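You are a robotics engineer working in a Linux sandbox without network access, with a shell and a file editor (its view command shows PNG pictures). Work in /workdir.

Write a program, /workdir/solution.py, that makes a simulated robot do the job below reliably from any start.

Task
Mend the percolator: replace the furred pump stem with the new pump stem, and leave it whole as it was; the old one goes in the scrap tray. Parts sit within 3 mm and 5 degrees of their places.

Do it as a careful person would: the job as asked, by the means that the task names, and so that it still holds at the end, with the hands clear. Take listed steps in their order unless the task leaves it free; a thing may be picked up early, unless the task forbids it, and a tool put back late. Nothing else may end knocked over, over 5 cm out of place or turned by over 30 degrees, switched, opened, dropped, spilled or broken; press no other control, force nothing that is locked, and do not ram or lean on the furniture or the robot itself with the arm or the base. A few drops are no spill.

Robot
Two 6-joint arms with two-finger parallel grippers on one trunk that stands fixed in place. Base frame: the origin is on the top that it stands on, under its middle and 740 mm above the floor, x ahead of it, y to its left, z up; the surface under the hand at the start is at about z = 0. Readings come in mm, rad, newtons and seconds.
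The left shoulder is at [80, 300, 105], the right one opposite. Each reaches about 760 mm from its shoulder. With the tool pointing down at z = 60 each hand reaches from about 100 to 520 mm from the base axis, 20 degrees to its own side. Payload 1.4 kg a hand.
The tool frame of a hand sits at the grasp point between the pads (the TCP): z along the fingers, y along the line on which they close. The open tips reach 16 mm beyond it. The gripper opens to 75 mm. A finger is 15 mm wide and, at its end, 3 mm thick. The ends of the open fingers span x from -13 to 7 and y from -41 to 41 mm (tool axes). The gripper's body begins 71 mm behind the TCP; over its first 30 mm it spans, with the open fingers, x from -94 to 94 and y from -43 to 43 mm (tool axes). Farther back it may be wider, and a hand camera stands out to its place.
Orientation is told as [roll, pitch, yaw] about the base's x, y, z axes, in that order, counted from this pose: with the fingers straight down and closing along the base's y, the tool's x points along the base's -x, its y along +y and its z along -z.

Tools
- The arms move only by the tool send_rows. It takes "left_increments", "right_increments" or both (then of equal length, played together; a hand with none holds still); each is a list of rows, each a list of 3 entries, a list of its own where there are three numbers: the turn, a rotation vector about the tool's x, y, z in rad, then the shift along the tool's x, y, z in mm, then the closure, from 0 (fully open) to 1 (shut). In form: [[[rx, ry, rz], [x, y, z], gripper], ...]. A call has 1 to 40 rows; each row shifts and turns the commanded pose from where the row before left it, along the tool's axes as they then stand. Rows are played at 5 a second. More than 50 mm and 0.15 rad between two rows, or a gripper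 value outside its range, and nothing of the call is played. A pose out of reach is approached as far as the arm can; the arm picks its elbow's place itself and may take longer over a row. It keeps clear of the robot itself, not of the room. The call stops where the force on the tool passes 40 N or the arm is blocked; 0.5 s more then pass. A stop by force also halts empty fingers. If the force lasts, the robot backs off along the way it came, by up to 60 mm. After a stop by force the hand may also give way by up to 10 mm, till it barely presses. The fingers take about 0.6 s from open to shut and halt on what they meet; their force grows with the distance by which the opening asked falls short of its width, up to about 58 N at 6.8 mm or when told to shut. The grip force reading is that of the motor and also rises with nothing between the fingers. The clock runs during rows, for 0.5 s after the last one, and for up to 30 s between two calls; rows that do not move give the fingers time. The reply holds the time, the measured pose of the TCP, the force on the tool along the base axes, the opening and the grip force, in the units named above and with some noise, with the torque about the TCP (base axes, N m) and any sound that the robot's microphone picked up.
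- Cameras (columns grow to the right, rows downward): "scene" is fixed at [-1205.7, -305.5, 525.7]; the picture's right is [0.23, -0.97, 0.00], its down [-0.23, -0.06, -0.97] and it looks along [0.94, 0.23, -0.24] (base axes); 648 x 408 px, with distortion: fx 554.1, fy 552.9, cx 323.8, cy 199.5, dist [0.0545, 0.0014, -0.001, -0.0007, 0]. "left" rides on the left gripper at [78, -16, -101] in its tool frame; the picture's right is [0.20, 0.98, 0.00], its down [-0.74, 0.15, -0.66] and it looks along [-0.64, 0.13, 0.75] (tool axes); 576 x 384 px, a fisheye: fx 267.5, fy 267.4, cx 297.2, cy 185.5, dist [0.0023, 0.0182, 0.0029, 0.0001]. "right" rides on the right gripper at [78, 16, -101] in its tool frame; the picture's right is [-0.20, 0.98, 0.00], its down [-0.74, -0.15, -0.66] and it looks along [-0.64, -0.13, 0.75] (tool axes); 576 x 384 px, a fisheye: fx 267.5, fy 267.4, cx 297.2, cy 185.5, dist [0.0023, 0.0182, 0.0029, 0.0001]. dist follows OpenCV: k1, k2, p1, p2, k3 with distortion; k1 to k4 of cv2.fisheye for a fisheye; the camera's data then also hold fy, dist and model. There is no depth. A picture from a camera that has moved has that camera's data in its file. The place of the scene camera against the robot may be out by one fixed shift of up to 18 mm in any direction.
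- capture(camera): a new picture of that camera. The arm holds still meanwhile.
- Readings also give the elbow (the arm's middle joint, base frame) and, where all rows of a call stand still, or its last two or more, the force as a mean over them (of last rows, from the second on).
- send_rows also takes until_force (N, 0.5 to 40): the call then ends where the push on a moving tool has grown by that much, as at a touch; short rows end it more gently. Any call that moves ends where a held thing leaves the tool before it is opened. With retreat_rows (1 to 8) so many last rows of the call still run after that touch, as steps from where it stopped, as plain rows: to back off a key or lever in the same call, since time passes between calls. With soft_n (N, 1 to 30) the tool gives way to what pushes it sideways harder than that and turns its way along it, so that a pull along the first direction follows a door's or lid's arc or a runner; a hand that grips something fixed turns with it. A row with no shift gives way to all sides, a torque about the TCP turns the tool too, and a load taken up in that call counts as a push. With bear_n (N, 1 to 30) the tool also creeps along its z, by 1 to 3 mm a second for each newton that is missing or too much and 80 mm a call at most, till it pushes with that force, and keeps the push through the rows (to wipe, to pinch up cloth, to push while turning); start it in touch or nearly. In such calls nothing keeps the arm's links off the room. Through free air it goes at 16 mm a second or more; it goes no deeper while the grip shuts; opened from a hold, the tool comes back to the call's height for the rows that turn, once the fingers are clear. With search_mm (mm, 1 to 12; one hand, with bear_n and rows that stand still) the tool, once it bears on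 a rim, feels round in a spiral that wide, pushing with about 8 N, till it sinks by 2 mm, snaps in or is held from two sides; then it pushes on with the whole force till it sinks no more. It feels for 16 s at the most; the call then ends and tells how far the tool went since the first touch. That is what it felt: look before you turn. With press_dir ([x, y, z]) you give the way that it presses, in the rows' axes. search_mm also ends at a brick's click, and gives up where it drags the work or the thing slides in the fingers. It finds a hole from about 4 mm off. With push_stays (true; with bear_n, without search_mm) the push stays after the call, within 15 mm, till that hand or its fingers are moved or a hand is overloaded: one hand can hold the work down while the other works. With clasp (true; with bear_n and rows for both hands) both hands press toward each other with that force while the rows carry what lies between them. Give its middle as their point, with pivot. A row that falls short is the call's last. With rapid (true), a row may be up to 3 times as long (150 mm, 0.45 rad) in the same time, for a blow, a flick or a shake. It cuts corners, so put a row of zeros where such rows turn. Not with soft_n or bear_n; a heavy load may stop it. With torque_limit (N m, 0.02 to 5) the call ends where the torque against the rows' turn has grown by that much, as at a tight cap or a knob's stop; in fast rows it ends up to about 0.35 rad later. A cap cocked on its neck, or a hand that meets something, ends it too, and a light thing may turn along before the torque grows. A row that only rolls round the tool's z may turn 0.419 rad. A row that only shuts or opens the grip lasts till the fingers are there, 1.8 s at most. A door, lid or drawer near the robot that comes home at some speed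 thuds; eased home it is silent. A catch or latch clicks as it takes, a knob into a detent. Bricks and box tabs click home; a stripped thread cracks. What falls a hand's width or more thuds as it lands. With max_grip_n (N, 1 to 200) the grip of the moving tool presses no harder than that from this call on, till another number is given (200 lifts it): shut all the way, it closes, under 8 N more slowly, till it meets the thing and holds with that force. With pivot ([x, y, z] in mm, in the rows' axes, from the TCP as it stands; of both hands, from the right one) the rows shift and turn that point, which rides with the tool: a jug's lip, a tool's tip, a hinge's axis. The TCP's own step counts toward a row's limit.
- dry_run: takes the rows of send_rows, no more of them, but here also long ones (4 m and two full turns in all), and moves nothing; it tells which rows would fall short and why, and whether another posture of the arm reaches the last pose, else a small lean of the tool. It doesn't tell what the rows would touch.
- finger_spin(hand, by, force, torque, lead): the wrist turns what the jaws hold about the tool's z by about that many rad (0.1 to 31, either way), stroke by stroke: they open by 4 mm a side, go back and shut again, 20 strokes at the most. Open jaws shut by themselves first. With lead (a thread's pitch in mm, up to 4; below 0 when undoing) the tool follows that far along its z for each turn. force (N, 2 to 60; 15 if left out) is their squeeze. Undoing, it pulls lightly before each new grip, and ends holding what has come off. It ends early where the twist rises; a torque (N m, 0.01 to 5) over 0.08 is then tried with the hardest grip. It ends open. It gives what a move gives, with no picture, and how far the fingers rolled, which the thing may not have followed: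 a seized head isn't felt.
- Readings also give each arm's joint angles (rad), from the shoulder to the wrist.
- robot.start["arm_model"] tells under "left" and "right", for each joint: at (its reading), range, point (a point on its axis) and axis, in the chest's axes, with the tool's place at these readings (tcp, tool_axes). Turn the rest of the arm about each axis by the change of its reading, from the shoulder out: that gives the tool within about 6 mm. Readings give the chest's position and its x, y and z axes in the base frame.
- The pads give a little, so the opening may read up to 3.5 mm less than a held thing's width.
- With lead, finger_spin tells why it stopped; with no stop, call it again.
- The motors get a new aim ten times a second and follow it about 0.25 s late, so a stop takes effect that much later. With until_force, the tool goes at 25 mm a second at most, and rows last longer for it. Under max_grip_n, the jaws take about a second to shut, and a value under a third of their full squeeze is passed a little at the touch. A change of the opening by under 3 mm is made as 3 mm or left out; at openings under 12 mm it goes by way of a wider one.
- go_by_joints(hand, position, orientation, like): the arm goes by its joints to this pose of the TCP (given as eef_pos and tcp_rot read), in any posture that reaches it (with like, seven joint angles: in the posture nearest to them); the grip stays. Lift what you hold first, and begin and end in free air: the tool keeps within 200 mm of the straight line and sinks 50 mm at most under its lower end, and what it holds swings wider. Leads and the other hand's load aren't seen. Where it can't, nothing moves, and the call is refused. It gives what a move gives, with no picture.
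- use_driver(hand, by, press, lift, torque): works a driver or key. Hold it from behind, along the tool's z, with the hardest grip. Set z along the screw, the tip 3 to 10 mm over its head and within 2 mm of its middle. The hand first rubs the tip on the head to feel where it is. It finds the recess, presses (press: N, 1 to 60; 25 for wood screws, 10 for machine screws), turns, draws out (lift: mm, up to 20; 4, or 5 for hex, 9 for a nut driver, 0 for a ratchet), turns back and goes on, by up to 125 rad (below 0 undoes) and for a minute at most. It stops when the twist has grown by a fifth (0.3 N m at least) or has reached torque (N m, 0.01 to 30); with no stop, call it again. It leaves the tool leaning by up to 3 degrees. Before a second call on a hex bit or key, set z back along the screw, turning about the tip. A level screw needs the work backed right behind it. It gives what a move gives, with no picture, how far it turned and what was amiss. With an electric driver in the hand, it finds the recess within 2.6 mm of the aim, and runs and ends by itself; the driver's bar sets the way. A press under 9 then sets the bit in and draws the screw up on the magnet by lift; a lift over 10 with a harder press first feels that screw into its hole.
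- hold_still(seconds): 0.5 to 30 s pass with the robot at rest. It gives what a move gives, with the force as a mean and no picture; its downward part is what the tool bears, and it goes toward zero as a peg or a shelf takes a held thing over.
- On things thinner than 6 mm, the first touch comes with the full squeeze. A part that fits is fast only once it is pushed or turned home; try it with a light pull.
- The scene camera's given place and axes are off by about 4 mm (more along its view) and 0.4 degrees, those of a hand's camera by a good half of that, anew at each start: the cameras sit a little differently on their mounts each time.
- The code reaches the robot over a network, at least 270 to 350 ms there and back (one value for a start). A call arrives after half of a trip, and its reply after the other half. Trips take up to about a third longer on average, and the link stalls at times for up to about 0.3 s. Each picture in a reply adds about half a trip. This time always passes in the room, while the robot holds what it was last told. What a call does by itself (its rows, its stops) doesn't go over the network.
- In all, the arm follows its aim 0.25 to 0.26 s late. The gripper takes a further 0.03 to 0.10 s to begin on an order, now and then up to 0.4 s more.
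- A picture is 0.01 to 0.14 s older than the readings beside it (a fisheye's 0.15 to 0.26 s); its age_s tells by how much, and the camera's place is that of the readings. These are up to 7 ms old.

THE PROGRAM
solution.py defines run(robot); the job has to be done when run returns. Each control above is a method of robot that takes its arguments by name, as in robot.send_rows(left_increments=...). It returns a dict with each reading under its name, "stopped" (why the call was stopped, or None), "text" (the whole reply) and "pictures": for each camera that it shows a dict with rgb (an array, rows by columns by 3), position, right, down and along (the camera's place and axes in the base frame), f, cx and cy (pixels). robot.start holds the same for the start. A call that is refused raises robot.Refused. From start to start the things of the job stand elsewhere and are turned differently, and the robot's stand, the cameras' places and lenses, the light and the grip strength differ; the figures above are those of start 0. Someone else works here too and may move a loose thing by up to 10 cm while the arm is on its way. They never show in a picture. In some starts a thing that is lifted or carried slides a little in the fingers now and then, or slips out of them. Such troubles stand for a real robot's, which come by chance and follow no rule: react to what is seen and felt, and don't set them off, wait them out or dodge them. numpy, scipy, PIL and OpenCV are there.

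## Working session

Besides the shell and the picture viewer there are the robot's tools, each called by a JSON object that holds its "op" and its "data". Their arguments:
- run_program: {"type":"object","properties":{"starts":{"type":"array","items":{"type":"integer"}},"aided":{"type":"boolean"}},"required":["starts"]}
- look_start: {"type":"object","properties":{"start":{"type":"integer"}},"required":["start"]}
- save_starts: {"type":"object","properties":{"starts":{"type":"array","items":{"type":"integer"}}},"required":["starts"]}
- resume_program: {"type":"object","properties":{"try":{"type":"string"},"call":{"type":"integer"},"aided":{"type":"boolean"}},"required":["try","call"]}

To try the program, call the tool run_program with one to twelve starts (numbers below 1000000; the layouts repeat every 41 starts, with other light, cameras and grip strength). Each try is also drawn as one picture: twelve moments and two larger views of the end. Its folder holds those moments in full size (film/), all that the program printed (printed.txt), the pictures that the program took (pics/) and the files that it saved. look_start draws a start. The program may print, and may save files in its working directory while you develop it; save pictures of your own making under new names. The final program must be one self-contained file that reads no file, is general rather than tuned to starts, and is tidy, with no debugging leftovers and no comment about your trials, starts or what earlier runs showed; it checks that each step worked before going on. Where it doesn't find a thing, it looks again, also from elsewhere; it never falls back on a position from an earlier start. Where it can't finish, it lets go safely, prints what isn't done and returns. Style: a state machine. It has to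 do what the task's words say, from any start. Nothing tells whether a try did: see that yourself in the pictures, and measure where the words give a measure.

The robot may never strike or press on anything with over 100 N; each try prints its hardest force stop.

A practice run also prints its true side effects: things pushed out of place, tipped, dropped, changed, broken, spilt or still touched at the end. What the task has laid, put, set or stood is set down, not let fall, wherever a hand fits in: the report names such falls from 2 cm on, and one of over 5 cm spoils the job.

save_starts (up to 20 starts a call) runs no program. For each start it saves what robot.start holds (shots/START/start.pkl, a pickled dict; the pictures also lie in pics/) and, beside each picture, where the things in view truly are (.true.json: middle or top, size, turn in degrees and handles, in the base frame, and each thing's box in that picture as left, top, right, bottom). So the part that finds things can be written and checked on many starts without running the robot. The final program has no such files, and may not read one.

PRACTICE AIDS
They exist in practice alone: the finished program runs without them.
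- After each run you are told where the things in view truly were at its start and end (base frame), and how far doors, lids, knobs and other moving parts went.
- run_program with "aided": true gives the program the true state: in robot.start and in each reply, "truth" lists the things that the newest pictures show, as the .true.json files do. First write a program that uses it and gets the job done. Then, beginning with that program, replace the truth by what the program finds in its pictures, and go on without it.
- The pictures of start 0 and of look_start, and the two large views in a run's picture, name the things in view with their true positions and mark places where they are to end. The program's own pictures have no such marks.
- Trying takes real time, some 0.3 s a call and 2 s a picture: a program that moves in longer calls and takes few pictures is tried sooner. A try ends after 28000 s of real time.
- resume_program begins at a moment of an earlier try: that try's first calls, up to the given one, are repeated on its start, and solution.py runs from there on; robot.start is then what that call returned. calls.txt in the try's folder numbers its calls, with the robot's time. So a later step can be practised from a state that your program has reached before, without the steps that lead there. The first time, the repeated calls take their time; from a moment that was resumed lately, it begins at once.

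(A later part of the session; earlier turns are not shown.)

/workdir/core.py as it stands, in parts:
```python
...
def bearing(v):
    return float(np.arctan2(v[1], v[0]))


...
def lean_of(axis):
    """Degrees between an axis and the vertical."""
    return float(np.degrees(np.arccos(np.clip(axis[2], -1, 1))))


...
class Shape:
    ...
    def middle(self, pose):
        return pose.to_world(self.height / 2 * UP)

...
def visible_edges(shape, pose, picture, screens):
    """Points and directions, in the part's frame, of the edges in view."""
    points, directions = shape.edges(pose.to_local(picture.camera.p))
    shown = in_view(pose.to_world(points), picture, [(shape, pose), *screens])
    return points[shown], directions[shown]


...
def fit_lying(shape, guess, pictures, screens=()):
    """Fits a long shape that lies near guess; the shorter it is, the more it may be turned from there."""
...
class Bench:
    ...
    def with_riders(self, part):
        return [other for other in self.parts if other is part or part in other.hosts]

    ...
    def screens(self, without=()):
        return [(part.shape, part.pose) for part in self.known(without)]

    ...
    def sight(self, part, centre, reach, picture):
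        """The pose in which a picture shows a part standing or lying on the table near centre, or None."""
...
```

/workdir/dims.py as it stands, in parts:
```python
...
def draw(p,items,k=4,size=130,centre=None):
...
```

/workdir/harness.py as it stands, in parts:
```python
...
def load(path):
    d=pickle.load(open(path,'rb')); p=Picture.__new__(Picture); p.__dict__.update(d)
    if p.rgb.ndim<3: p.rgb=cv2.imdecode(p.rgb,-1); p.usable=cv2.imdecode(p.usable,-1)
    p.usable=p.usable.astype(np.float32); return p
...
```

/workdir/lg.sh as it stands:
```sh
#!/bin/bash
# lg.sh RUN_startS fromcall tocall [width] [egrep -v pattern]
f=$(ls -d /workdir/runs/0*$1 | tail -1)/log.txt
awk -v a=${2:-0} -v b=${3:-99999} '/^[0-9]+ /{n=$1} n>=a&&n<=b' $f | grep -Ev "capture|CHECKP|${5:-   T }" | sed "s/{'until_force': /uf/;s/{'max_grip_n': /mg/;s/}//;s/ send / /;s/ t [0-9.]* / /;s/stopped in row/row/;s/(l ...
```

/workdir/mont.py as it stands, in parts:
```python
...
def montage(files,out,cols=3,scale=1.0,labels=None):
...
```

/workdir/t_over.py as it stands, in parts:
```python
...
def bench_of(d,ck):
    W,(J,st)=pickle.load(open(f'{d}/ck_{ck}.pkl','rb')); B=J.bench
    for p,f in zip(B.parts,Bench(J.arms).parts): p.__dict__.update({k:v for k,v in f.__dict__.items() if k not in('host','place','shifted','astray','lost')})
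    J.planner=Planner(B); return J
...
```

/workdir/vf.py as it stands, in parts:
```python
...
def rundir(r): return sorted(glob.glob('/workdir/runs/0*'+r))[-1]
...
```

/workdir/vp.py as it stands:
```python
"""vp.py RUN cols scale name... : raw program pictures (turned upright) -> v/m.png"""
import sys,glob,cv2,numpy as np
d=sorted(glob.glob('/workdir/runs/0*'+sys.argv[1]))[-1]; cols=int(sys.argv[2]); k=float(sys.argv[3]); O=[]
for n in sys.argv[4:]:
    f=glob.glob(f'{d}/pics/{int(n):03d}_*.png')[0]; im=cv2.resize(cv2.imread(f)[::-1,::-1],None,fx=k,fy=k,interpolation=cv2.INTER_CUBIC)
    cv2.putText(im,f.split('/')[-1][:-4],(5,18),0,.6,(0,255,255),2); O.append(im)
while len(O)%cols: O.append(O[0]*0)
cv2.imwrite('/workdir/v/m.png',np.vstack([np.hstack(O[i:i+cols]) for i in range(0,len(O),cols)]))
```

```bash
cd /workdir && cat src/55_plan.py; cat devjob.py
```

```text
class Move:
    """An arm's errand: a part goes onto a host, or to a spot on the table or in the tray.

    The swings turn the hand from straight outward where it takes and gives the part.
    It keeps its pitch, unless a give_pitch is to right a fallen part.
    """

    def __init__(self, arm, part, pitch, take_swing, give_swing=0.0, host=None, spot=None, give_pitch=None):
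        self.arm, self.part, self.host, self.spot = arm, part, host, spot
        self.pitch, self.take_swing, self.give_swing, self.give_pitch = pitch, take_swing, give_swing, give_pitch
        self.rights, self.fallen = give_pitch is not None, part.fallen
        self.opening, self.give_roll = part.opening, 0.0
        self.brace = None  # where the other hand holds the pot meanwhile

    def grasp(self, pose):
        """The tool's pose on the part where it stands or lies at pose."""
        part, base, yaw = self.part, pose.p, self.arm.outward(pose.p) + self.take_swing
        if self.rights:
            base = at_height(pose.to_world(part.waist * UP), 2.5 - part.floor)
            yaw += wrap(part.sides * (bearing(pose.R[:, 2]) - yaw)) / part.sides
        return part.grasp(base, yaw, self.pitch)

    def holding(self, grip, base):
        """The tool's pose that has the part, which is at grip in the tool frame, rest on the point base."""
        pitch = self.give_pitch if self.rights else self.pitch
        axes = pointing(self.arm.outward(base) + self.give_swing, pitch, self.give_roll)
        if not self.rights:
            axes = turn_between((axes @ grip.R)[:, 2], UP) @ axes
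        return Pose(base - self.part.footing(Pose(np.zeros(3), axes) * grip), axes)

    @property
    def end(self):
        """Where the part's base is to come."""
        return self.spot if self.host is None else self.host.pose.p + self.part.seat * UP


class Flip(Move):
    """An errand that turns a flat part back onto its base. The fingers pinch its rim, one on either face.

    They point along the bearing angle in its plane and dip by so many degrees towards its top.
    side tells which of them is on that face.
    """

    DEPTH = 13.0  # mm by which the fingertips pass the rim

    def __init__(self, arm, part, angle, dip, side, give_swing=0.0, spot=None):
        super().__init__(arm, part, None, angle, give_swing, spot=spot, give_pitch=60)
        self.dip, self.side = dip, side
        self.opening, self.give_roll = part.rim + 42, 90 * side

    def astride(self, dip, depth):
        """The tool's pose in the part's frame, with the rim midway between the fingers."""
        axes = turn([0, 0, self.take_swing]) @ turn([0, np.radians(90 - dip), 0]) @ turn([0, 0, self.side * np.pi / 2])
        rim = at_height(-self.part.shape.radius * heading(self.take_swing), self.part.rim / 2)
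        return Pose(rim + (depth - 16) * axes[:, 2], axes)

    def skimming(self, pose):
        """The pose, shifted along its y axis if need be, so that the lower fingertip is clear of the table."""
        across = pose.R[:, 1] * np.sign(pose.R[2, 1])
        tip = pose.p + 16 * pose.R[:, 2] - (self.opening / 2 + 3) * across
        return pose.shifted(across * max(2.5 - tip[2], 0) / max(across[2], 0.1))

    def grasp(self, pose, depth=DEPTH):
        return self.skimming(pose * self.astride(self.dip, depth))

    def gets_under(self, pose):
        """Whether the lower finger has room between the rim and the table."""
        shift = self.grasp(pose).p - (pose * self.astride(self.dip, self.DEPTH)).p
        return length(shift) < (self.opening - self.part.rim) / 2 - 1

    @property
    def grip(self):
        return self.astride(self.part.slope, self.DEPTH).inverse()

    def leaving(self):
        """The poses by which the open hand lets the rim down to the table and draws out from under it."""
        axes = self.holding(self.grip, self.spot).R
        level = unit(at_height(axes[:, 2], 0))
        low = self.skimming(Pose(self.spot - (self.part.shape.radius + 25) * level, axes))
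        return [low, low.shifted(-30 * level), low.shifted(-35 * level + 50 * UP)]


class Planner:
    """Chooses the next move, and how to make it with the most room."""

    PITCHES = np.arange(10, 71, 5)
    SWINGS = np.radians([0, -15, 15, -30, 30, -45, 45, -60, 60])
    HANDY = 12.0
    MOST_TILT = 26.0  # degrees from which a part tips onto its base by itself

    def __init__(self, bench):
        self.bench = bench
        self.least_ease = 6.0
        self.snags = []  # poses of the tool at which a step has failed

    def failures(self, point, axes=None):
        """How often a hand has failed over this point, or there with these axes."""
        return sum(length((snag.p - point)[:2]) < 40 and (axes is None or snag.angle_to(Pose(point, axes)) < 0.2)
                   for snag in self.snags)

    def lift(self, part, base, host):
        """How far a part at base has to rise to be clear of its host."""
        bench = self.bench
        if host is None:
            return 35.0
        return max(bench.top(host.root, bench.with_riders(part)) + 12 - base[2], 35.0)

    def ways(self, arm, part, base, host):
        """For each pitch, the merit of the best swing of a hand on the part at base, and that swing."""
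        bench = self.bench
        near = [] if host is None else bench.with_riders(host.root)
        space = bench.space(arm, part.opening, near, bench.with_riders(part), other_pose=bench.other(arm).rest)
        lift = self.lift(part, base, host) * UP
        grasps = [part.grasp(base, arm.outward(base) + swing, pitch) for pitch in self.PITCHES for swing in self.SWINGS]
        ease = space.ease([[grasp, grasp.shifted(lift / 2), grasp.shifted(1.1 * lift + 10 * UP)] for grasp in grasps])
        ease = ease.reshape(len(self.PITCHES), -1)
        flattest = 70 if host is None else 35 if part is bench.lid else 50  # a flat push on the lid slides the pot
        usable = (ease > self.least_ease) & (self.PITCHES[:, None] <= flattest)
        failures = np.reshape([self.failures(grasp.p, grasp.R) for grasp in grasps], ease.shape)
        merit = np.where(usable, ease - 8 * np.abs(self.SWINGS) - 6 * failures, -np.inf)
        return merit.max(axis=1) - 0.15 * np.abs(self.PITCHES - part.pitch), self.SWINGS[merit.argmax(axis=1)]

    def passable(self, move, held):
        """Whether there is a way for the hand with the part in it."""
        bench, arm, part = self.bench, move.arm, move.part
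        grasp = move.grasp(part.pose)
        start = arm.aim if held else grasp.shifted(self.lift(part, part.pose.p, part.host) * UP)
        grip = grasp.inverse() * part.pose
        end = move.holding(grip, move.end + self.lift(part, move.end, move.host) * UP)
        space = bench.space(arm, part.width, gone=bench.with_riders(part), other_pose=bench.other(arm).rest,
                            held=grip.to_world(surface_points(part.shape.outline, 12.0)))
        return space.route(start, end) is not None

    def best(self, moves, held=False):
        """The passable one of the (merit, move) pairs that has the most merit, or None."""
        ranked = sorted(moves, key=lambda entry: -entry[0])
        return next((move for merit, move in ranked if merit > -np.inf and self.passable(move, held)), None)

    def direct(self, part, host=None, spot=None):
        """The best move of a part onto its host or to a spot, or None."""
        base = spot if host is None else host.pose.p + part.seat * UP
        moves = []
        for arm in self.bench.arms:
            (take, take_swing), (give, give_swing) = (self.ways(arm, part, part.pose.p, part.host),
                                                      self.ways(arm, part, base, host))
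            i = np.argmax(take + give)
            moves.append((take[i] + give[i], Move(arm, part, self.PITCHES[i], take_swing[i], give_swing[i], host, spot)))
        return self.best(moves)

    def handiness(self, arm, part, spots):
        """How easily the arm works on the part at each of these spots."""
        bench = self.bench
        holds = [(part, 0), (part, 40)] + [(bench.spring, 55), (bench.spring, 170)] * (part.shape is STEM)
        space = bench.space(arm, 75.0, gone=bench.with_riders(part), other_pose=bench.other(arm).rest)
        return space.ease([[held.grasp(spot + z * UP, arm.outward(spot), held.pitch) for held, z in holds]
                           for spot in spots])

    def to_table(self, part, user, wish, carriers, taken=None):
        """The best move of a part to a spot near wish that is handy for the arm user, or None.

        taken is the move that the part is already held for.
        """
        bench, moves = self.bench, []
        spots = bench.free_spots(part, user)
        if not len(spots):
            return None
        handiness = self.handiness(user, part, spots) - 10 * np.array([self.failures(spot) for spot in spots])
        worth = handiness - 20 * (handiness < self.HANDY) - 0.04 * np.linalg.norm(spots - wish, axis=1)
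        for arm in carriers:
            if taken is None:
                take, swings = self.ways(arm, part, part.pose.p, part.host)
            else:
                take, swings = np.where(self.PITCHES == taken.pitch, 0, -np.inf), 0 * self.PITCHES
            space = bench.space(arm, part.opening, gone=bench.with_riders(part), other_pose=bench.other(arm).rest)
            for i in np.argsort(-take)[:min(5, np.isfinite(take).sum())]:
                grasps = [part.grasp(spot, arm.outward(spot), self.PITCHES[i]) for spot in spots]
                ease = space.ease([[grasp, grasp.shifted(50 * UP)] for grasp in grasps])
                merit = np.where(ease > self.least_ease, take[i] + ease + worth, -np.inf)
                moves.append((merit.max(), Move(arm, part, self.PITCHES[i], swings[i], spot=spots[merit.argmax()])))
        return self.best(moves, taken is not None)

    def righting(self, part):
        """A move that stands a fallen part up, or else lays it down where that is easier, or None."""
        bench, moves = self.bench, []
        for arm in bench.arms:
            space = bench.space(arm, part.opening, bench.with_riders(part), other_pose=bench.other(arm).rest)
            spots = bench.free_spots(part, arm)
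            if not len(spots):
                continue
            spots = spots[np.argsort(0.03 * np.linalg.norm(spots - part.pose.p, axis=1) - self.handiness(arm, part, spots))[:8]]
            swings = bearing(part.pose.R[:, 2]) - arm.outward(part.pose.p) + np.arange(part.sides) * 2 * np.pi / part.sides
            for pitch, swing in itertools.product(range(-35, 46, 5), swings):
                grasp = Move(arm, part, pitch, swing, give_pitch=pitch).grasp(part.pose)
                grip = grasp.inverse() * part.pose
                take = space.ease([[grasp, grasp.shifted(50 * UP)]])[0]
                for give_pitch in range(-35, 66, 5) if take > self.least_ease else ():
                    tilt = lean_of((pointing(0, give_pitch) @ grip.R)[:, 2])
                    tilt = min(tilt, 180 - tilt) if part.shape is SPRING else tilt
                    if tilt < self.MOST_TILT or give_pitch == pitch:
                        choices = [Move(arm, part, pitch, swing, np.radians(give_swing), spot=spot, give_pitch=give_pitch)
                                   for give_swing in (0, -90, 90) for spot in spots]
                        ends = [move.holding(grip, move.spot) for move in choices]
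                        ease = space.ease([[end, end.shifted(45 * UP)] for end in ends])
                        sideways = [abs(np.cross(unit(end.p - arm.base), (end * grip).R[:, 2])[2]) for end in ends]
                        i = np.argmax(ease + 15 * np.array(sideways))
                        if ease[i] > self.least_ease:
                            moves.append((min(take, ease[i]) - 0.5 * tilt - 6 * self.failures(grasp.p, grasp.R), choices[i]))
        return self.best(moves)

    def flipping(self, part):
        """A move that turns a flat part back onto its base, or None."""
        bench, moves = self.bench, []
        for arm, side in itertools.product(bench.arms, (-1, 1)):
            takes = [Flip(arm, part, np.radians(angle), dip, side) for angle in range(0, 360, 15) for dip in range(0, 41, 8)]
            takes = [move for move in takes if move.gets_under(part.pose)]
            gives = [Flip(arm, part, 0, 0, side, swing, spot) for spot in bench.free_spots(part, arm) for swing in self.SWINGS]
            if not takes or not gives:
                continue
            space = bench.space(arm, takes[0].opening, [part], other_pose=bench.other(arm).rest)
            give_ease = space.ease([move.leaving() for move in gives])
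            worth = give_ease - [0.03 * length(move.spot - part.pose.p) + 3 * abs(move.give_swing)
                                 + 10 * self.failures(move.spot) for move in gives]
            give = gives[np.argmax(np.where(give_ease > self.least_ease, worth, -np.inf))]
            ways = [[move.grasp(part.pose), move.grasp(part.pose, -30).shifted(20 * UP)] for move in takes]
            for move, ease, (grasp, _) in zip(takes, space.ease(ways), ways):
                move.spot, move.give_swing = give.spot, give.give_swing
                if min(ease, give_ease.max()) > self.least_ease:
                    moves.append((ease + worth.max() - 0.4 * abs(move.dip - part.slope) - 6 * self.failures(grasp.p, grasp.R), move))
        return self.best(moves)

    def making_room(self, part, users):
        """A move that takes the nearest loose thing away from a fallen part."""
        apart, _, nearest = min((length((other.pose.p - part.pose.p)[:2]), other.name, other)
                                for other in self.bench.known([part, self.bench.pot]) if other.host is None)
        if apart > 200 or nearest.fallen:
            raise Trouble(f"there is no way to pick up the fallen {part.name}")
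        return self.aside(nearest, users)

    def worker(self):
        """The arm that best reaches into the pot."""
        bench = self.bench
        base = bench.pot.pose.p + bench.old.seat * UP
        return max(bench.arms, key=lambda arm: self.ways(arm, bench.old, base, bench.pot)[0].max()
                   - 8 * np.dot(heading(bench.handle_bearing), unit(arm.base - base)))

    def aside(self, part, users, carriers=None, taken=None):
        """A move that puts a part on the table: stems towards the tray, the rest out of the way."""
        for user in users:
            wish = at_height(self.bench.tray.p, 0) if part.shape is STEM else user.spot(-40, 280, 0)
            move = self.to_table(part, user, wish, carriers or self.bench.arms, taken)
            if move is not None:
                return move
        raise Trouble(f"there is no way to put the {part.name} aside")

    def again(self, move):
        """The move anew with its part in the hand: onto the host if that can still be reached, else aside."""
        merits, swings = self.ways(move.arm, move.part, move.end, move.host)
        same = self.PITCHES == move.pitch
        if merits[same] == -np.inf:
            return self.aside(move.part, [move.arm], [move.arm], move)
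        move.give_swing = swings[same][0]
        return move

    def opening(self, users):
        """A move that takes the lid off, and leaves the other hand room on the handle."""
        bench = self.bench
        for arm in users:
            try:
                move = self.aside(bench.lid, users, [arm])
                move.brace = self.handle_grasp(bench.other(arm), move.grasp(bench.lid.pose))
                return move
            except Trouble:
                continue
        raise Trouble("there is no room for one hand on the lid and one on the handle")

    def next_move(self):
        """The next move of the job, or None when it is done."""
        bench = self.bench
        worker = self.worker()
        users = [worker, bench.other(worker)]
        waiting = bench.waiting()
        for part in (bench.lid, bench.spreader, bench.spring, bench.new, bench.old):
            if part.fallen:
                return (self.flipping if part.rim else self.righting)(part) or self.making_room(part, users)
        if waiting and bench.lid.host is bench.pot:
            return self.opening(users)
        for part in (bench.spreader, bench.basket):
            if part.host is bench.old or part.host is bench.new and bench.new.astray:
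                return self.aside(part, users)
        if bench.old.host is bench.pot:
            return self.aside(bench.old, users)
        for part, host in waiting:
            if part is bench.spring and host.host is bench.pot:
                return self.aside(host, users)
            if part is bench.spring:
                for stem in (part.root, host.root):
                    unhandy = not stem.shifted and self.handiness(worker, stem, [stem.pose.p]) < self.HANDY
                    if stem.shape is STEM and (unhandy or self.failures(stem.pose.p) > 1):
                        stem.shifted = True
                        return self.aside(stem, users)
            if part is bench.spring and part.host is None:
                return self.direct(part, host) or self.righting(part) or self.making_room(part, users)
            return self.direct(part, host) or self.aside(part if part.root is bench.pot else part.root, users)
        if not bench.in_tray(bench.old):
            users.sort(key=lambda arm: length(arm.base - bench.tray.p))
            return self.direct(bench.old, spot=at_height(bench.tray.p, TRAY_FLOOR)) or self.aside(bench.old, users)
        return None

    def handle_grasp(self, arm, other_pose):
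        """The arm's best pose on the pot's handle, while the other arm is at other_pose."""
        bench = self.bench
        other = bench.other(arm)
        space = Space(arm, HANDLE_OPENING, other, other_pose, bench.obstacles(handle=False), bench.bar_points(HANDLE))
        grasps, costs = [], []
        middles = bench.bar_middles(HANDLE)
        slant = turn_between(UP, middles[5] - middles[9])
        for middle, pitch, swing in itertools.product(middles[5:9], range(20, 71, 10), range(-90, 91, 15)):
            axes = slant @ pointing(bench.handle_bearing + np.pi + np.radians(swing), pitch)
            grasps.append(Pose(middle - 5 * axes[:, 2], axes))
            x, y, z = grasps[-1].to_local(middles).T
            askew = np.abs(y[(z < 22) & (x < 14) & (x > np.minimum(z, 0) - 20)]).max()
            costs.append(0.05 * abs(swing) + 0.05 * abs(pitch - 50) + 0.05 * abs(middle[2] - 80) + 1.5 * askew)
        ease = space.ease([[grasp, grasp.shifted(-45 * grasp.R[:, 2])] for grasp in grasps])
        if ease.max() < 3:
            raise Trouble("there is no room for a hand on the pot's handle")
        return grasps[np.argmax(np.where(ease >= 3, ease - costs, -np.inf))]
"""dev only: runs the Job with logs, picture dumps and checkpoints. conf.json: {"ck":path,"stop":n}"""
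import harness,core,functools,sys,traceback
from harness import *
KEY={'pot':'percolator pot','lid':'percolator lid','spreader plate':'spreader','basket':'grounds','spring':'spring','furred stem':'furred','new stem':'new pump'}
W=None;J=None
def true_base(name):
    try: t=W.truth(KEY[name])
    except IndexError: return None
    p=np.array([*t['centre'][:2],t['foot_top_z'][0]],float)
    if name=='pot': p-=6*heading(np.radians(t['yaw']))
    return p
def nearest(shape,pose):
    c=[(n,true_base(n)) for n in KEY if {'pot':POT,'lid':LID,'spreader plate':SPREADER,'basket':BASKET,'spring':SPRING}.get(n,STEM) is shape]
    c=[(n,p) for n,p in c if p is not None]
    if not c: return '?',''
    n,p=min(c,key=lambda e:length(e[1]-pose.p)); return n,f"err {pose.p-p} tilt {W.truth(KEY[n])['tilt']}"
SH={id(v):k for k,v in vars(core).items() if isinstance(v,Shape)}
depth=[0]
def spy(name):
    f=getattr(core,name)
    def g(shape,*a,**k):
        depth[0]+=1
        try: r=f(shape,*a,**k); shape=SPRING if name=='fit_spring' else shape
        finally: depth[0]-=1
        if not depth[0]:
            n,e=nearest(shape,r[0]); W.log(f'   {name[:8]} {SH[id(shape)]} {r[0].p} lean {np.degrees(r[0].R[:2,2])} q {r[1]:.2f} {e}')
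            with open('fits.pkl','ab') as o: pickle.dump((W.last,name,SH[id(shape)],r[0],r[1]),o)
        return r
    setattr(core,name,g)
for n in('fit_standing','fit_held','search_standing','fit_spring','fit_lying'): spy(n)
_fh=core.find_handle
_cal=core.calibrate
def cal(chain,m,P,F):
    r=_cal(chain,m,P,F); W.log('   cal',len(F[0]),'%.2f'%r[1],np.degrees(chain.offsets),chain.shift); return r
core.calibrate=cal
def fh(*a):
    r=_fh(*a)
    try: W.log(f"   handle {np.degrees(r[0]):.1f} dark {r[1]:.2f} err {np.degrees(wrap(r[0]-np.radians(W.truth('percolator pot')['yaw']))):.1f}")
    except IndexError: pass
    return r
core.find_handle=fh
_dk=core.darkest
def dk(points,*a):
    r=_dk(points,*a)
    if points.shape[1]==5: W.log('   bar shift %.1f dark %.2f width %d'%(r[0]@span(20,1),r[1],(r[0]>0).sum()))
    return r
core.darkest=dk
_look=Arm.look
def look(a):
    p=_look(a); W.last=W.n
    if J.pictures or a.chain.offsets.any(): dump(p,str(W.n))
    return p
Arm.look=look
_play=Arm.play
def play(a,*x,**k):
    try: return _play(a,*x,**k)
    finally:
        e=np.degrees(a.command.angle_to(a.read_pose))
        if e>1.3 or length(a.lag)>6: W.log(f'   ?? command off {e:.1f} deg, lag {a.lag}')
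Arm.play=play
_feel=Arm.feel
def feel(a,*x,**k):
    r=_feel(a,*x,**k)
    if r: W.log(f'   feel short {r:.1f}')
    return r
Arm.feel=feel
_sight=Bench.sight
def sight(B,part,c,reach,p):
    depth[0]+=1
    try: r=_sight(B,part,c,reach,p)
    finally: depth[0]-=1
    t=W.T and W.truth(KEY[part.name])
    W.log(f'   sight {part.name} reach {reach}',*(['-'] if r is None else [part.shape.middle(r),'yaw %.0f lean %.0f'%(np.degrees(bearing(r.R[:,2])),lean_of(r.R[:,2]))]),'| true',t and (t['centre'],t['tilt']))
    if r is not None:
        with open('fits.pkl','ab') as o: pickle.dump((W.last,'sight',SH[id(part.shape)],r,1),o)
    return r
Bench.sight=sight
_off=Job.off_stem
def off(J,stem):
    r=_off(J,stem); W.log('   OFF',stem.name,r); return r
Job.off_stem=off
class W0:
    def __init__(s,W): s.start=pickle.load(open('/workdir/shots/0/start.pkl','rb'))
def boot(robot,ck):
    global W,J
    W,(J,state)=restore(robot,'/workdir/'+ck)
    fresh=Bench(J.arms)
    for k,v in Job(W0(W)).__dict__.items(): J.__dict__.setdefault(k,v)
    for p,f in zip(J.bench.parts,fresh.parts): p.__dict__.update({k:v for k,v in f.__dict__.items() if k not in('host','place','shifted','astray','lost') or k not in p.__dict__})
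    if not hasattr(J.planner,'snags'): J.planner=Planner(J.bench)
    for a in J.arms: a.rest=a.posed(-52,300,220,25)
    if J.move is not None: J.move.__dict__.setdefault("opening",J.move.part.opening); J.move.__dict__.setdefault("give_roll",0)
    return W,J,state
def run(robot):
    global W,J
    conf=json.load(open('/workdir/conf.json'))
    if conf.get('ck'):
        W,J,state=boot(robot,conf['ck'])
        state=conf.get('state',state); exec(conf.get('do',''))
    else: W=Wrap(robot); J=Job(W); state='survey'
    count=[0]
    for name in STATES:
        def wrapped(self,f=getattr(Job,name),name=name):
            m=self.move
            if name=='locate' and not os.path.exists('p/sl0.pkl'):
                for a in self.arms:
                    for i,p in enumerate([p for p in self.pictures if p.arm is a][:10]): dump(p,f's{a.side[0]}{i}')
                P=self.pictures; self.pictures=[]; save(W,(self,name),f'{W.n}'); self.pictures=P
                if conf.get('stop',99)<0: return None
            if name in('choose','align','recover'):
                if name=='choose':
                    self.pictures=[]; count[0]+=1
                save(W,(self,name),f'{W.n}'); W.pt()
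                if count[0]>conf.get('stop',99): return None
            W.log(f'== {name} call {W.n}',*([m.arm.side,m.part.name,'->',m.host.name if m.host else m.spot,'pitch',m.pitch,getattr(m,'give_pitch',None) or '','swings',np.degrees([m.take_swing,m.give_swing])] if m and name in('approach','reach_handle') else []))
            if name=='seat':
                held=(m.arm.pose*self.grip).p; th=true_base(m.part.name); tt=true_base(m.host.name)
                if th is not None and tt is not None:
                    d=(held-th)-(self.target-tt); d=turn([0,0,-(m.arm.outward(self.target)+m.give_swing)])@d
                    W.log(f'   REL {m.part.name.split()[0]} out {d[0]:.1f} side {d[1]:.1f} pitch {m.pitch} nudge {self.nudges}')
            try: return f(self)
            except Exception as e: W.log('!! ',name,repr(e)); raise
        wrapped.__name__=name; setattr(Job,name,wrapped)
    try: J.run(getattr(J,state))
    except SystemExit: pass
    W.pt()
    if 'truth' in robot.start and conf.get('final',1):
        W.log('END',W.n,W.t)
STATES=[n for n in 'survey level locate look_round choose reach_handle take_handle approach grasp lift set_down pinch turn_over align find_host seek seat back_off press_lid release check recover give_up finish'.split() if hasattr(Job,n)]
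def drops(*plan):
    """plan: (part name, place, pitch change, roll): lets the part go there after it is lifted"""
    plan=list(plan); f=Job.lift
    def lift(J):
        r=f(J)
        if plan and plan[0][0] in J.move.part.name:
            _,place,pitch,roll=plan.pop(0); arm=J.move.arm; place=np.array(place,float)
            J.travel(arm,Pose(at_height(place,170),pointing(arm.outward(place),J.move.pitch))); R=pointing(arm.outward(place),J.move.pitch+pitch,roll); arm.move(Pose(at_height(place,170),R),Pose(place,R))
            try: arm.grip(75)
            finally: arm.aim=arm.pose
            W.hold_still(seconds=2); raise Slipped('forced')
        return r
    lift.__name__='lift'; Job.lift=lift
```

```bash
cd /workdir && cat src/25_shapes.py; cat t_sight.py; cat t_over.py | head -50; ./lg.sh 54_start84 185 260 200 "zzzz" | tail -60
```

```text
class Shape:
    """A turned part: its outline of (radius, height) corners, and which of its edges show in pictures.

    From below, the rings under show instead. rests are the degrees of tilt at which it can lie on a table.
    """

    def __init__(self, outline, rings, sides=(), under=(), rests=()):
        self.outline, self.rests = np.array(outline, float), rests
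        self.rings, self.under, self.sides = np.array(rings, float), under, np.array(sides, float).reshape(-1, 4)
        self.radius, self.height = self.outline.max(axis=0)

    def middle(self, pose):
        return pose.to_world(self.height / 2 * UP)

    def lying(self, place, yaw, rest=0):
        """The pose in one of its rests, with its middle over place and its top towards yaw."""
        axes = turn([0, 0, yaw]) @ turn([0, np.radians(self.rests[rest]), 0])
        return Pose(at_height(place - self.height / 2 * axes[:, 2], -np.min(self.outline @ axes[2, ::2])), axes)

    def edges(self, eye):
        """Points and directions of the edges, as seen from eye (all in the part's frame)."""
        points, directions = [], []
        for r, z in self.under if self.under and eye[2] < 0 else self.rings:
            angles = np.linspace(0, 2 * np.pi, int(14 + 1.3 * r), endpoint=False) + bearing(eye)
            points.append(np.stack([r * np.cos(angles), r * np.sin(angles), np.full(len(angles), z)], axis=1))
            directions.append(np.stack([-np.sin(angles), np.cos(angles), 0 * angles], axis=1))
        for r0, z0, r1, z1 in self.sides:
            r, z = np.linspace((r0, z0), (r1, z1), int(min(z1 - z0, 70) / 3) + 2).T
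            slope = (r1 - r0) / (z1 - z0)
            cosine = (r0 + slope * (eye[2] - z0)) / max(np.hypot(eye[0], eye[1]), 1e-6)
            for side in (-1, 1) if abs(cosine) < 1 else ():
                out = heading(bearing(eye) + side * np.arccos(cosine))
                points.append(r[:, None] * out + z[:, None] * UP)
                directions.append(np.tile(unit(slope * out + UP), (len(r), 1)))
        return np.concatenate(points), np.concatenate(directions)

    def hides(self, points, eye):
        """Which of the points this shape hides from the eye (all in the part's frame)."""
        way = unit(eye[:2] - points[:, :2])
        hidden = np.abs(way[:, 0] * eye[1] - way[:, 1] * eye[0]) < self.radius
        points = points[hidden]
        sight = eye - points
        (r0, z0), (r1, z1) = self.outline[:-1].T, self.outline[1:].T
        r0, r1, z1 = r0 - 0.15, r1 - 0.15, np.where(np.abs(z1 - z0) < 0.01, z0 - 0.01, z1)
        slope = (r1 - r0) / (z1 - z0)
        r, rise = r0 + slope * (points[:, 2:] - z0), slope * sight[:, 2:]
        a = np.sum(sight[:, :2] ** 2, axis=1, keepdims=True) - rise ** 2
        b = np.sum(sight[:, :2] * points[:, :2], axis=1, keepdims=True) - rise * r
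        c = np.sum(points[:, :2] ** 2, axis=1, keepdims=True) - r ** 2
        square = b * b - a * c
        share = (np.array([-1, 1])[:, None, None] * np.sqrt(np.abs(square)) - b) / a
        along = (points[:, 2:] + share * sight[:, 2:] - z0) / (z1 - z0)
        hit = (square > 0) & (along >= 0) & (along <= 1) & (share < 1)
        hidden[hidden] = np.any(hit & (share * np.linalg.norm(sight, axis=1, keepdims=True) > 1.5), axis=(0, 2))
        return hidden


def upright(place):
    return Pose(place, np.eye(3))


def in_view(points, picture, screens):
    """Which of the points lie in the picture, hidden neither by the hand nor by a (shape, pose) of screens."""
    shown = sample(picture.usable, picture.project(points)) > 0.99
    for screen, place in screens:
        shown[shown] = ~screen.hides(place.to_local(points[shown]), place.to_local(picture.camera.p))
    return shown


def visible_edges(shape, pose, picture, screens):
    """Points and directions, in the part's frame, of the edges in view."""
    points, directions = shape.edges(pose.to_local(picture.camera.p))
    shown = in_view(pose.to_world(points), picture, [(shape, pose), *screens])
    return points[shown], directions[shown]


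def in_picture(picture, points, directions):
    """Pixels of edge points, and the unit normals of the edges there."""
    pixels = picture.project(points)
    along = unit(picture.project(points + 0.5 * directions) - pixels)
    return pixels, along[..., ::-1] * [-1, 1]


def edge_strength(picture, pixels, normals):
    """How much more the colour changes across these edges than along them, and whether they are in view."""
    xx, xy, yy, usable = np.moveaxis(sample(picture.slopes, pixels), -1, 0)
    nx, ny = normals[..., 0], normals[..., 1]
    across = np.maximum(nx * nx * xx + 2 * nx * ny * xy + ny * ny * yy, 0)
    return np.maximum(np.sqrt(across) - np.sqrt(np.maximum(xx + yy - across, 0)), 0), usable > 0.99


def likeness(shape, poses, pictures, screens=(), thin=1):
    """How well the pictures show the shape at each of these poses, which lie close together."""
    places, axes = np.array([t.p for t in poses]), np.array([t.R for t in poses])
    total, count = np.zeros((2, len(poses)))
    for picture in pictures:
        points, directions = visible_edges(shape, poses[len(poses) // 2], picture, screens)
        if len(points):
            strength, usable = edge_strength(picture, *in_picture(
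                picture, places[:, None] + points[::thin] @ axes.transpose(0, 2, 1),
                directions[::thin] @ axes.transpose(0, 2, 1)))
            total += np.sum(usable * strength / (strength + 4), axis=1)
            count += usable.sum(axis=1)
    return total / (count + 10)


def match_edges(shape, pose, picture, screens, reach):
    """Edge points in the part's frame, with the pixels and normals of the picture's edges nearest to them."""
    points, directions = visible_edges(shape, pose, picture, screens)
    pixels, normals = in_picture(picture, pose.to_world(points), directions @ pose.R.T)
    offsets = np.arange(-reach - 0.5, reach + 0.6, 0.5)
    if not len(points):
        return points, pixels, normals, np.zeros(0)
    strength, usable = edge_strength(picture, pixels[:, None] + offsets[:, None] * normals[:, None], normals[:, None])
    inner = strength[:, 1:-1]
    peaks = (inner >= strength[:, :-2]) & (inner > strength[:, 2:]) & usable[:, :-2] & usable[:, 2:]
    worth = peaks * inner / (inner + 4) * np.exp(-0.5 * (offsets[1:-1] / reach) ** 2)
    rows, best = np.arange(len(points)), worth.argmax(axis=1)
    before, peak, after = (strength[rows, best + i] for i in range(3))
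    offset = offsets[best + 1] + 0.25 * (after - before) / np.maximum(2 * peak - before - after, 1e-6)
    weight = np.where(worth[rows, best] > 0, peak / (peak + 4), 0) * (peak > 1.2)
    return points, pixels + np.where(weight > 0, offset, 0)[:, None] * normals, normals, weight


def fit_shape(shape, guess, pictures, screens=(), spread=(5, 5, 3, 0.002, 0.002), reaches=(3, 2, 1.5, 1.5), prior=None):
    """The pose near guess at which the shape's edges fit the pictures, and the share of them that do.

    spread tells how far the place (mm) and the lean (rad) may well be from prior, or else from guess.
    """
    prior = prior or guess

    def pose_of(x):
        return Pose(prior.p + x[:3], prior.R @ turn([x[3], x[4], 0]))

    def residuals(x):
        pose = pose_of(x)
        return np.concatenate([np.sum((picture.project(pose.to_world(points)) - pixels) * normals, axis=1) * weight
                               for picture, (points, pixels, normals, weight) in zip(pictures, matches)])[:, None]

    x = np.concatenate([guess.p - prior.p, np.cross(UP, guess.R[:, 2] @ prior.R)[:2]])
    for reach in reaches:
        matches = [match_edges(shape, pose_of(x), picture, screens, reach) for picture in pictures]
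        x = robust_fit(residuals, x, 0, spread, 0.25 * reach, 3)
    weights = np.concatenate([match[3] for match in matches])
    fitting = (weights > 0) & (np.abs(residuals(x)[:, 0]) < weights)
    return pose_of(x), float(fitting.sum() / (len(weights) + 5))


def span(reach, step):
    """Values from -reach to reach, with 0 in the middle."""
    count = int(round(reach / step))
    return step * np.arange(-count, count + 1)


def best_fit(shape, poses, pictures, screens, spread, prior, tries=4):
    """Fits the shape from the likeliest few of these poses; returns the best pose and its share of fitting edges."""
    scores = likeness(shape, poses, pictures, screens, thin=2)
    marks = np.array([np.concatenate([pose.p, 40 * pose.R[:, 2]]) for pose in poses])
    fits = []
    for _ in range(tries):
        best = int(np.argmax(scores))
        fits.append(fit_shape(shape, poses[best], pictures, screens, spread, prior=prior))
        scores[np.linalg.norm(marks - marks[best], axis=1) < 2.0] = -1
    return max(fits, key=lambda fit: likeness(shape, [fit[0]], pictures, screens)[0])


def fit_standing(shape, guess, pictures, screens=(), across=6.0, height=4.0, lean=0.003):
    """Fits a shape that stands within so many mm of guess."""
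    poses = [guess.shifted([x, y, z]) for x in span(across, 1.0) for y in span(across, 1.0) for z in span(height, 1.3)]
    return best_fit(shape, poses, pictures, screens, (across, across, max(height / 2, 0.05), lean, lean), guess)


def fit_among(shape, guesses, offsets, pictures, screens, spread):
    """Fits a shape that is about at one of the guesses, shifted by one of the offsets."""
    ranked = []
    for guess in guesses:
        scores = likeness(shape, [guess.shifted(offset) for offset in offsets], pictures, screens, thin=2)
        ranked.append((scores.max(), guess.shifted(offsets[np.argmax(scores)])))
    fits = [fit_shape(shape, pose, pictures, screens, spread) for _, pose in sorted(ranked, key=lambda entry: -entry[0])[:4]]
    return max(fits, key=lambda fit: likeness(shape, [fit[0]], pictures, screens)[0])


def fit_lying(shape, guess, pictures, screens=()):
    """Fits a long shape that lies near guess; the shorter it is, the more it may be turned from there."""
    middle, yaw = shape.middle(guess), bearing(guess.R[:, 2])
    offsets = [x * heading(yaw) + y * heading(yaw + np.pi / 2)
               for x in span(5 + shape.height / 8, 1.5) for y in span(6, 1.2)]
    guesses = [shape.lying(middle, angle) for angle in yaw + span(min(24 / shape.height, np.pi / 2), 3 / shape.height)]
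    return fit_among(shape, guesses, offsets, pictures, screens, (3, 3, 2, 0.1, 0.02))


def fit_overturned(shape, place, pictures, screens):
    """Fits a flat shape that lies on its back near place."""
    offsets = [(x, y, 0) for x in span(24, 2) for y in span(24, 2)]
    guesses = [shape.lying(place, yaw, rest) for rest, tilt in enumerate(shape.rests)
               for yaw in np.radians(range(0, 360, 8 if tilt < 180 else 360))]
    return fit_among(shape, guesses, offsets, pictures, screens, (3, 3, 2, 0.05, 0.03))


def fit_spring(place, pictures, screens):
    """Fits the spring, which stands or lies on the table near place."""
    fits = [fit_standing(SPRING, upright(at_height(place, 0)), pictures, screens, height=2.6),
            fit_lying(SPRING, SPRING.lying(place, 0), pictures, screens)]
    return max(fits, key=lambda fit: likeness(SPRING, [fit[0]], pictures, screens)[0])


def fit_held(shape, guess, picture, pivot):
    """Fits a shape that may have slid down between the fingers and turned about the point pivot."""
    across = picture.tool.R[:, 1]
    level = unit(np.cross(across, UP))
    turned = [Pose(pivot, turn(across * angle)) * guess.shifted(-pivot) for angle in span(0.21, 0.03)]
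    fits = []
    for slide in (0, 9, 18):
        poses = [pose.shifted(x * level + (z - slide) * UP) for pose in turned for x in span(5, 1.0) for z in span(5, 1.0)]
        pose, share = best_fit(shape, poses, [picture], (), (4, 4, 4, 0.05, 0.05), guess.shifted(-slide * UP), tries=5)
        fits.append((share * likeness(shape, [pose], [picture])[0] * (1 - 0.005 * slide), pose, share))
    return max(fits, key=lambda fit: fit[0])[1:]
"""sight on pictures of upright parts: any wrong rests?"""
from t_over import *
import re
for run in sys.argv[1:]:
    d=rundir(run); L=open(d+'/log.txt').read().split('\n'); cks=sorted(int(f[3:-4]) for f in os.listdir(d) if f.startswith('ck_')); out=[]
    for i,l in enumerate(L):
        m=re.match(r'== check call (\d+)',l)
        if not m: continue
        k=[x for x in L[i:i+12] if 'search_s' in x]
        if not k or k[0].split()[1] not in('LID','SPREADER','BASKET') or abs(float(k[0].split('[')[1].split(']')[0].split()[2]))>15: continue
        n=int([x for x in L[i:i+12] if 'capture' in x][0].split()[0]); J=bench_of(d,min(c for c in cks if c>=n)); B=J.bench
        part=getattr(B,k[0].split()[1].lower()); p=load(f'{d}/p/{n}.pkl'); c=part.shape.middle(part.pose)
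        for centre,reach in ((p.camera.p,450),(c,30)):
            r=B.sight(part,centre,reach,p); out.append(part.name[:3]+(':none' if r is None else ':%.0f/%.0f'%(length(part.shape.middle(r)-c),lean_of(r.R[:,2]))))
    print(run,*out)
"""t_over.py RUN ck part key first last: sight offline"""
import sys,time
from dims import *
from vf import rundir
def bench_of(d,ck):
    W,(J,st)=pickle.load(open(f'{d}/ck_{ck}.pkl','rb')); B=J.bench
    for p,f in zip(B.parts,Bench(J.arms).parts): p.__dict__.update({k:v for k,v in f.__dict__.items() if k not in('host','place','shifted','astray','lost')})
    J.planner=Planner(B); return J
if __name__=='__main__':
    d=rundir(sys.argv[1]); J=bench_of(d,sys.argv[2]); B=J.bench; part=getattr(B,sys.argv[3]); O=[];L=[]
    for n in range(int(sys.argv[5]),int(sys.argv[6])):
        if not os.path.exists(f'{d}/p/{n}.pkl'): continue
        p=load(f'{d}/p/{n}.pkl'); t=[t for k,t in p.T.items() if sys.argv[4] in k][0]; c=np.array(t['centre'],float)
        t0=time.time(); screens=B.screens([part]); chart=Chart(p.camera.p,530,3.0)
        free=B.open_table(chart,part)&(np.linalg.norm(chart.points-at_height(p.camera.p,0),axis=-1)<450)
        pose,q=search_overturned(part.shape,chart,free,p,screens); t1=time.time()-t0
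        ps,qs,_=search_standing(part.shape,[0],p.camera.p,450,[p],screens,B.taken(part),0.02)
        print(n,'view' if in_view(c[None],p,screens)[0] else '-   ','d%.0f'%length(c-p.camera.p),'| over',(part.shape.middle(pose)-c).round(),'q %.2f tilt %.0f yaw %.0f foot %.1f'%(q,lean_of(pose.R[:,2]),np.degrees(bearing(pose.R[:,2])),part.footing(pose)[2]),'| stand',(part.shape.middle(ps)-c).round(),'%.2f'%qs,'%.1fs'%t1)
        if q>0.45: O.append(draw(p,[(part.shape,pose)],3,130));L.append(str(n))
    if O: montage(O[:12],'v/m.png',4,1,L[:12])
   search_s STEM [415.  168.5  -3.3] lean [0. 0.] q 0.83 err [-4.  -0.5 -3.3] tilt 0
== grasp call 207
208 l 6  [410.0,166.0,173.5] F [-1.4,0.8,-0.8] w 75.0 0.0
   fit_stan STEM [417.8 167.9  -5.7] lean [0.2 0.2] q 0.82 err [-1.2 -1.1 -5.7] tilt 0
210 l 1  [413.9,166.1,170.9] F [-1.4,0.9,-0.4] w 33.3 0.1
211 l 8 uf5 [414.6,164.9,129.0] F [0.3,-0.1,-0.7] w 30.3 0.0
212 l 1  [414.3,166.3,128.1] F [1.2,-0.5,0.4] w 30.3 0.0
213 l 1  [414.6,165.2,128.7] F [-0.1,-0.3,0.5] w 30.3 0.0
214 l 4 mg35 [414.8,165.5,128.9] F [-1.1,0.3,-0.2] w 6.0 32.0
== lift call 214
215 l 6 uf8 [414.3,165.5,162.9] F [-0.7,-0.3,-0.9] w 6.0 31.8
   fit_held STEM [419.1 167.7  28. ] lean [-0.8  0.2] q 0.85 err [ 1.1 -0.3 -6. ] tilt 0
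== set_down call 216
217 l 28  [141.5,-76.3,178.7] F [-0.7,0.9,-1.1] w 6.0 31.8
   fit_held STEM [148.9 -65.5  43.4] lean [ 0.1 -0.2] q 0.91 err [ 1.9  4.5 -0.6] tilt 2
219 l 3  [142.5,-77.1,150.0] F [1.1,-0.4,-0.6] w 6.0 32.5
220 l 13 uf4 [143.4,-78.3,134.6] F [-0.7,1.2,-0.7] w 6.0 31.8 row 7 TOUCH
   feel short 21.6
== release call 220
221 l 2  [143.4,-78.3,134.7] F [0.5,0.3,0.2] w 30.0 0.1
222 l 5  [143.1,-76.3,176.6] F [-0.2,0.6,-1.1] w 30.0 0.1
== check call 222
223 l 5  [140.8,8.3,194.6] F [0.0,-0.5,0.2] w 75.0 0.0
   search_s STEM [148.6 -64.5   0.8] lean [0. 0.] q 0.90 err [-0.4  4.5  0.8] tilt 0
   T percopot [285.0,61.0] [0.0,125.0] t0 | newstem [431.0,209.0] [-31.0,64.0] t101 | percolid [256.0,494.0] [0.0,47.0] t0 | scraptray [367.0,-269.0] [0.0,28.0] t0 | spreaplat [398.0,483.0] [0.0,15.0]
== choose call 224
== approach call 224 left new stem -> [351.3 194.3   0. ] pitch 45 -35 swings [25.8 90. ]
225 l 17  [314.0,251.8,195.5] F [1.1,-0.9,0.6] w 75.0 0.0
   sight new stem reach 130 [425.1 207.7  14.6] yaw -165 lean 99 | true ([431.0,209.0,16.0],101)
== grasp call 226
227 l 2  [314.3,251.6,195.6] F [-0.3,0.4,0.3] w 30.0 0.0
228 l 16  [407.6,195.6,74.1] F [0.6,-0.4,-0.1] w 30.0 0.0
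   sight new stem reach 30 - | true ([431.0,209.0,16.0],101)
!!  grasp Moved("the new stem isn't where it was")
   T percopot [285.0,61.0] [0.0,125.0] t0 | newstem [431.0,209.0] [-31.0,64.0] t101 | percolid [256.0,494.0] [0.0,47.0] t0 | scraptray [367.0,-269.0] [0.0,28.0] t0 | spreaplat [398.0,483.0] [0.0,15.0]
== recover call 229
230 l 12 uf10 [406.3,196.6,188.3] F [0.0,0.8,0.1] w 30.0 0.0
   T percopot [285.0,61.0] [0.0,125.0] t0 | newstem [431.0,209.0] [-31.0,64.0] t101 | percolid [256.0,494.0] [0.0,47.0] t0 | scraptray [367.0,-269.0] [0.0,28.0] t0 | spreaplat [398.0,483.0] [0.0,15.0]
== choose call 230
== approach call 230 left new stem -> [351.3 194.3   0. ] pitch 45 -35 swings [25.8 90. ]
231 l 7  [313.9,252.7,195.0] F [-0.6,0.6,-1.1] w 74.7 0.1
   sight new stem reach 130 [425.7 207.7  13.9] yaw -165 lean 99 | true ([431.0,209.0,16.0],101)
== grasp call 232
233 l 2  [313.7,252.4,195.6] F [0.3,0.0,0.5] w 29.7 0.1
234 l 16  [406.9,195.9,73.7] F [0.4,0.3,0.5] w 29.7 0.1
   sight new stem reach 30 - | true ([431.0,209.0,16.0],101)
!!  grasp Moved("the new stem isn't where it was")
   T percopot [285.0,61.0] [0.0,125.0] t0 | newstem [431.0,209.0] [-31.0,64.0] t101 | percolid [256.0,494.0] [0.0,47.0] t0 | scraptray [367.0,-269.0] [0.0,28.0] t0 | spreaplat [398.0,483.0] [0.0,15.0]
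== recover call 235
236 l 12 uf10 [406.0,196.3,188.4] F [0.4,1.2,-1.4] w 29.7 0.1
   T percopot [285.0,61.0] [0.0,125.0] t0 | newstem [431.0,209.0] [-31.0,64.0] t101 | percolid [256.0,494.0] [0.0,47.0] t0 | scraptray [367.0,-269.0] [0.0,28.0] t0 | spreaplat [398.0,483.0] [0.0,15.0]
== choose call 236
== seek call 236
237 l 7  [409.8,255.2,194.2] F [-0.2,-0.5,-1.4] w 75.0 0.1
   sight new stem reach 450 [423.9 209.7  18.2] yaw -165 lean 99 | true ([431.0,209.0,16.0],101)
239 l 4  [356.5,244.4,193.4] F [0.0,-0.4,0.5] w 75.0 0.0
   sight new stem reach 30 [425.8 207.4  15.7] yaw -165 lean 99 | true ([431.0,209.0,16.0],101)
   T percopot [285.0,61.0] [0.0,125.0] t0 | newstem [431.0,209.0] [-31.0,64.0] t101 | percolid [256.0,494.0] [0.0,47.0] t0 | scraptray [367.0,-269.0] [0.0,28.0] t0 | spreaplat [398.0,483.0] [0.0,15.0]
   T percopot [285.0,61.0] [0.0,125.0] t0 | newstem [431.0,209.0] [-31.0,64.0] t101 | percolid [256.0,494.0] [0.0,47.0] t0 | scraptray [367.0,-269.0] [0.0,28.0] t0 | spreaplat [398.0,483.0] [0.0,15.0]
END 240 548.5
```

```bash
cd /workdir && python vp.py 54_start84 2 1 226 229 && cat vp.py && sed -n 1,40p src/20_pictures.py
```

```text
Traceback (most recent call last):
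  File "/workdir/vp.py", line 5, in <module>
    f=glob.glob(f'{d}/pics/{int(n):03d}_*.png')[0]; im=cv2.resize(cv2.imread(f)[::-1,::-1],None,fx=k,fy=k,interpolation=cv2.INTER_CUBIC)
      ~~~~~~~~~~~~~~~~~~~~~~~~~~~~~~~~~~~~~~~~~^^^
IndexError: list index out of range
```

View /workdir/v/m.png

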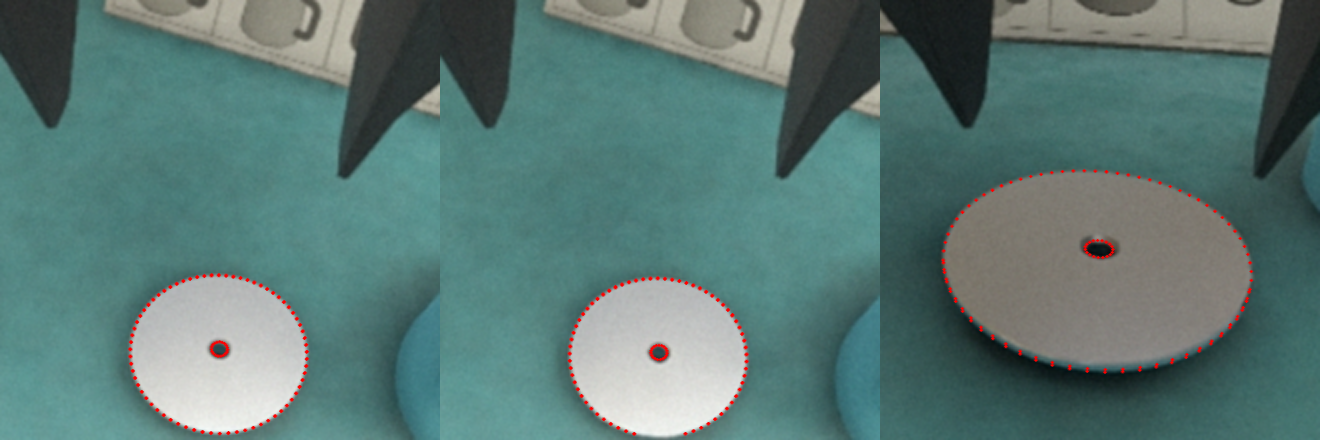

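```bash
cd /workdir && ls runs/054_start84/p | tr '\n' ' '; cat > t_top.py <<'E'
from t_over import *
d=rundir('54_start84'); J=bench_of(d,224); B=J.bench; part=B.new; O=[]
for n in (226,229):
    p=load(f'{d}/p/{n}.pkl')
    pose=B.sight(part,part.shape.middle(part.place),130,p) if n==226 else pose
    print(n,pose.p)
    sc=B.screens(B.with_riders(part))
    f,q=fit_lying(STEM,pose,[p],sc); print('fit_lying',STEM.middle(f),lean_of(f.R[:,2]),np.degrees(bearing(f.R[:,2])),q,len(visible_edges(STEM,f,p,sc)[0]))
    O.append(draw(p,[(STEM,f)],2,300))
montage(O,'v/m.png',2,1,['226','229'])
E
python t_top.py
```

```text
189.pkl 191.pkl 196.pkl 203.pkl 205.pkl 207.pkl 209.pkl 216.pkl 218.pkl 224.pkl 226.pkl 229.pkl 232.pkl 235.pkl 238.pkl 240.pkl 226 [490.1 225.1  25.5]
fit_lying [425.  207.8  14.7] 99.14200147208157 -165.05359645486428 0.6645161290322581 150
229 [490.1 225.1  25.5]
fit_lying [421.2 204.1  13.5] 101.03447505093955 -164.16652702765384 0.392 121
```

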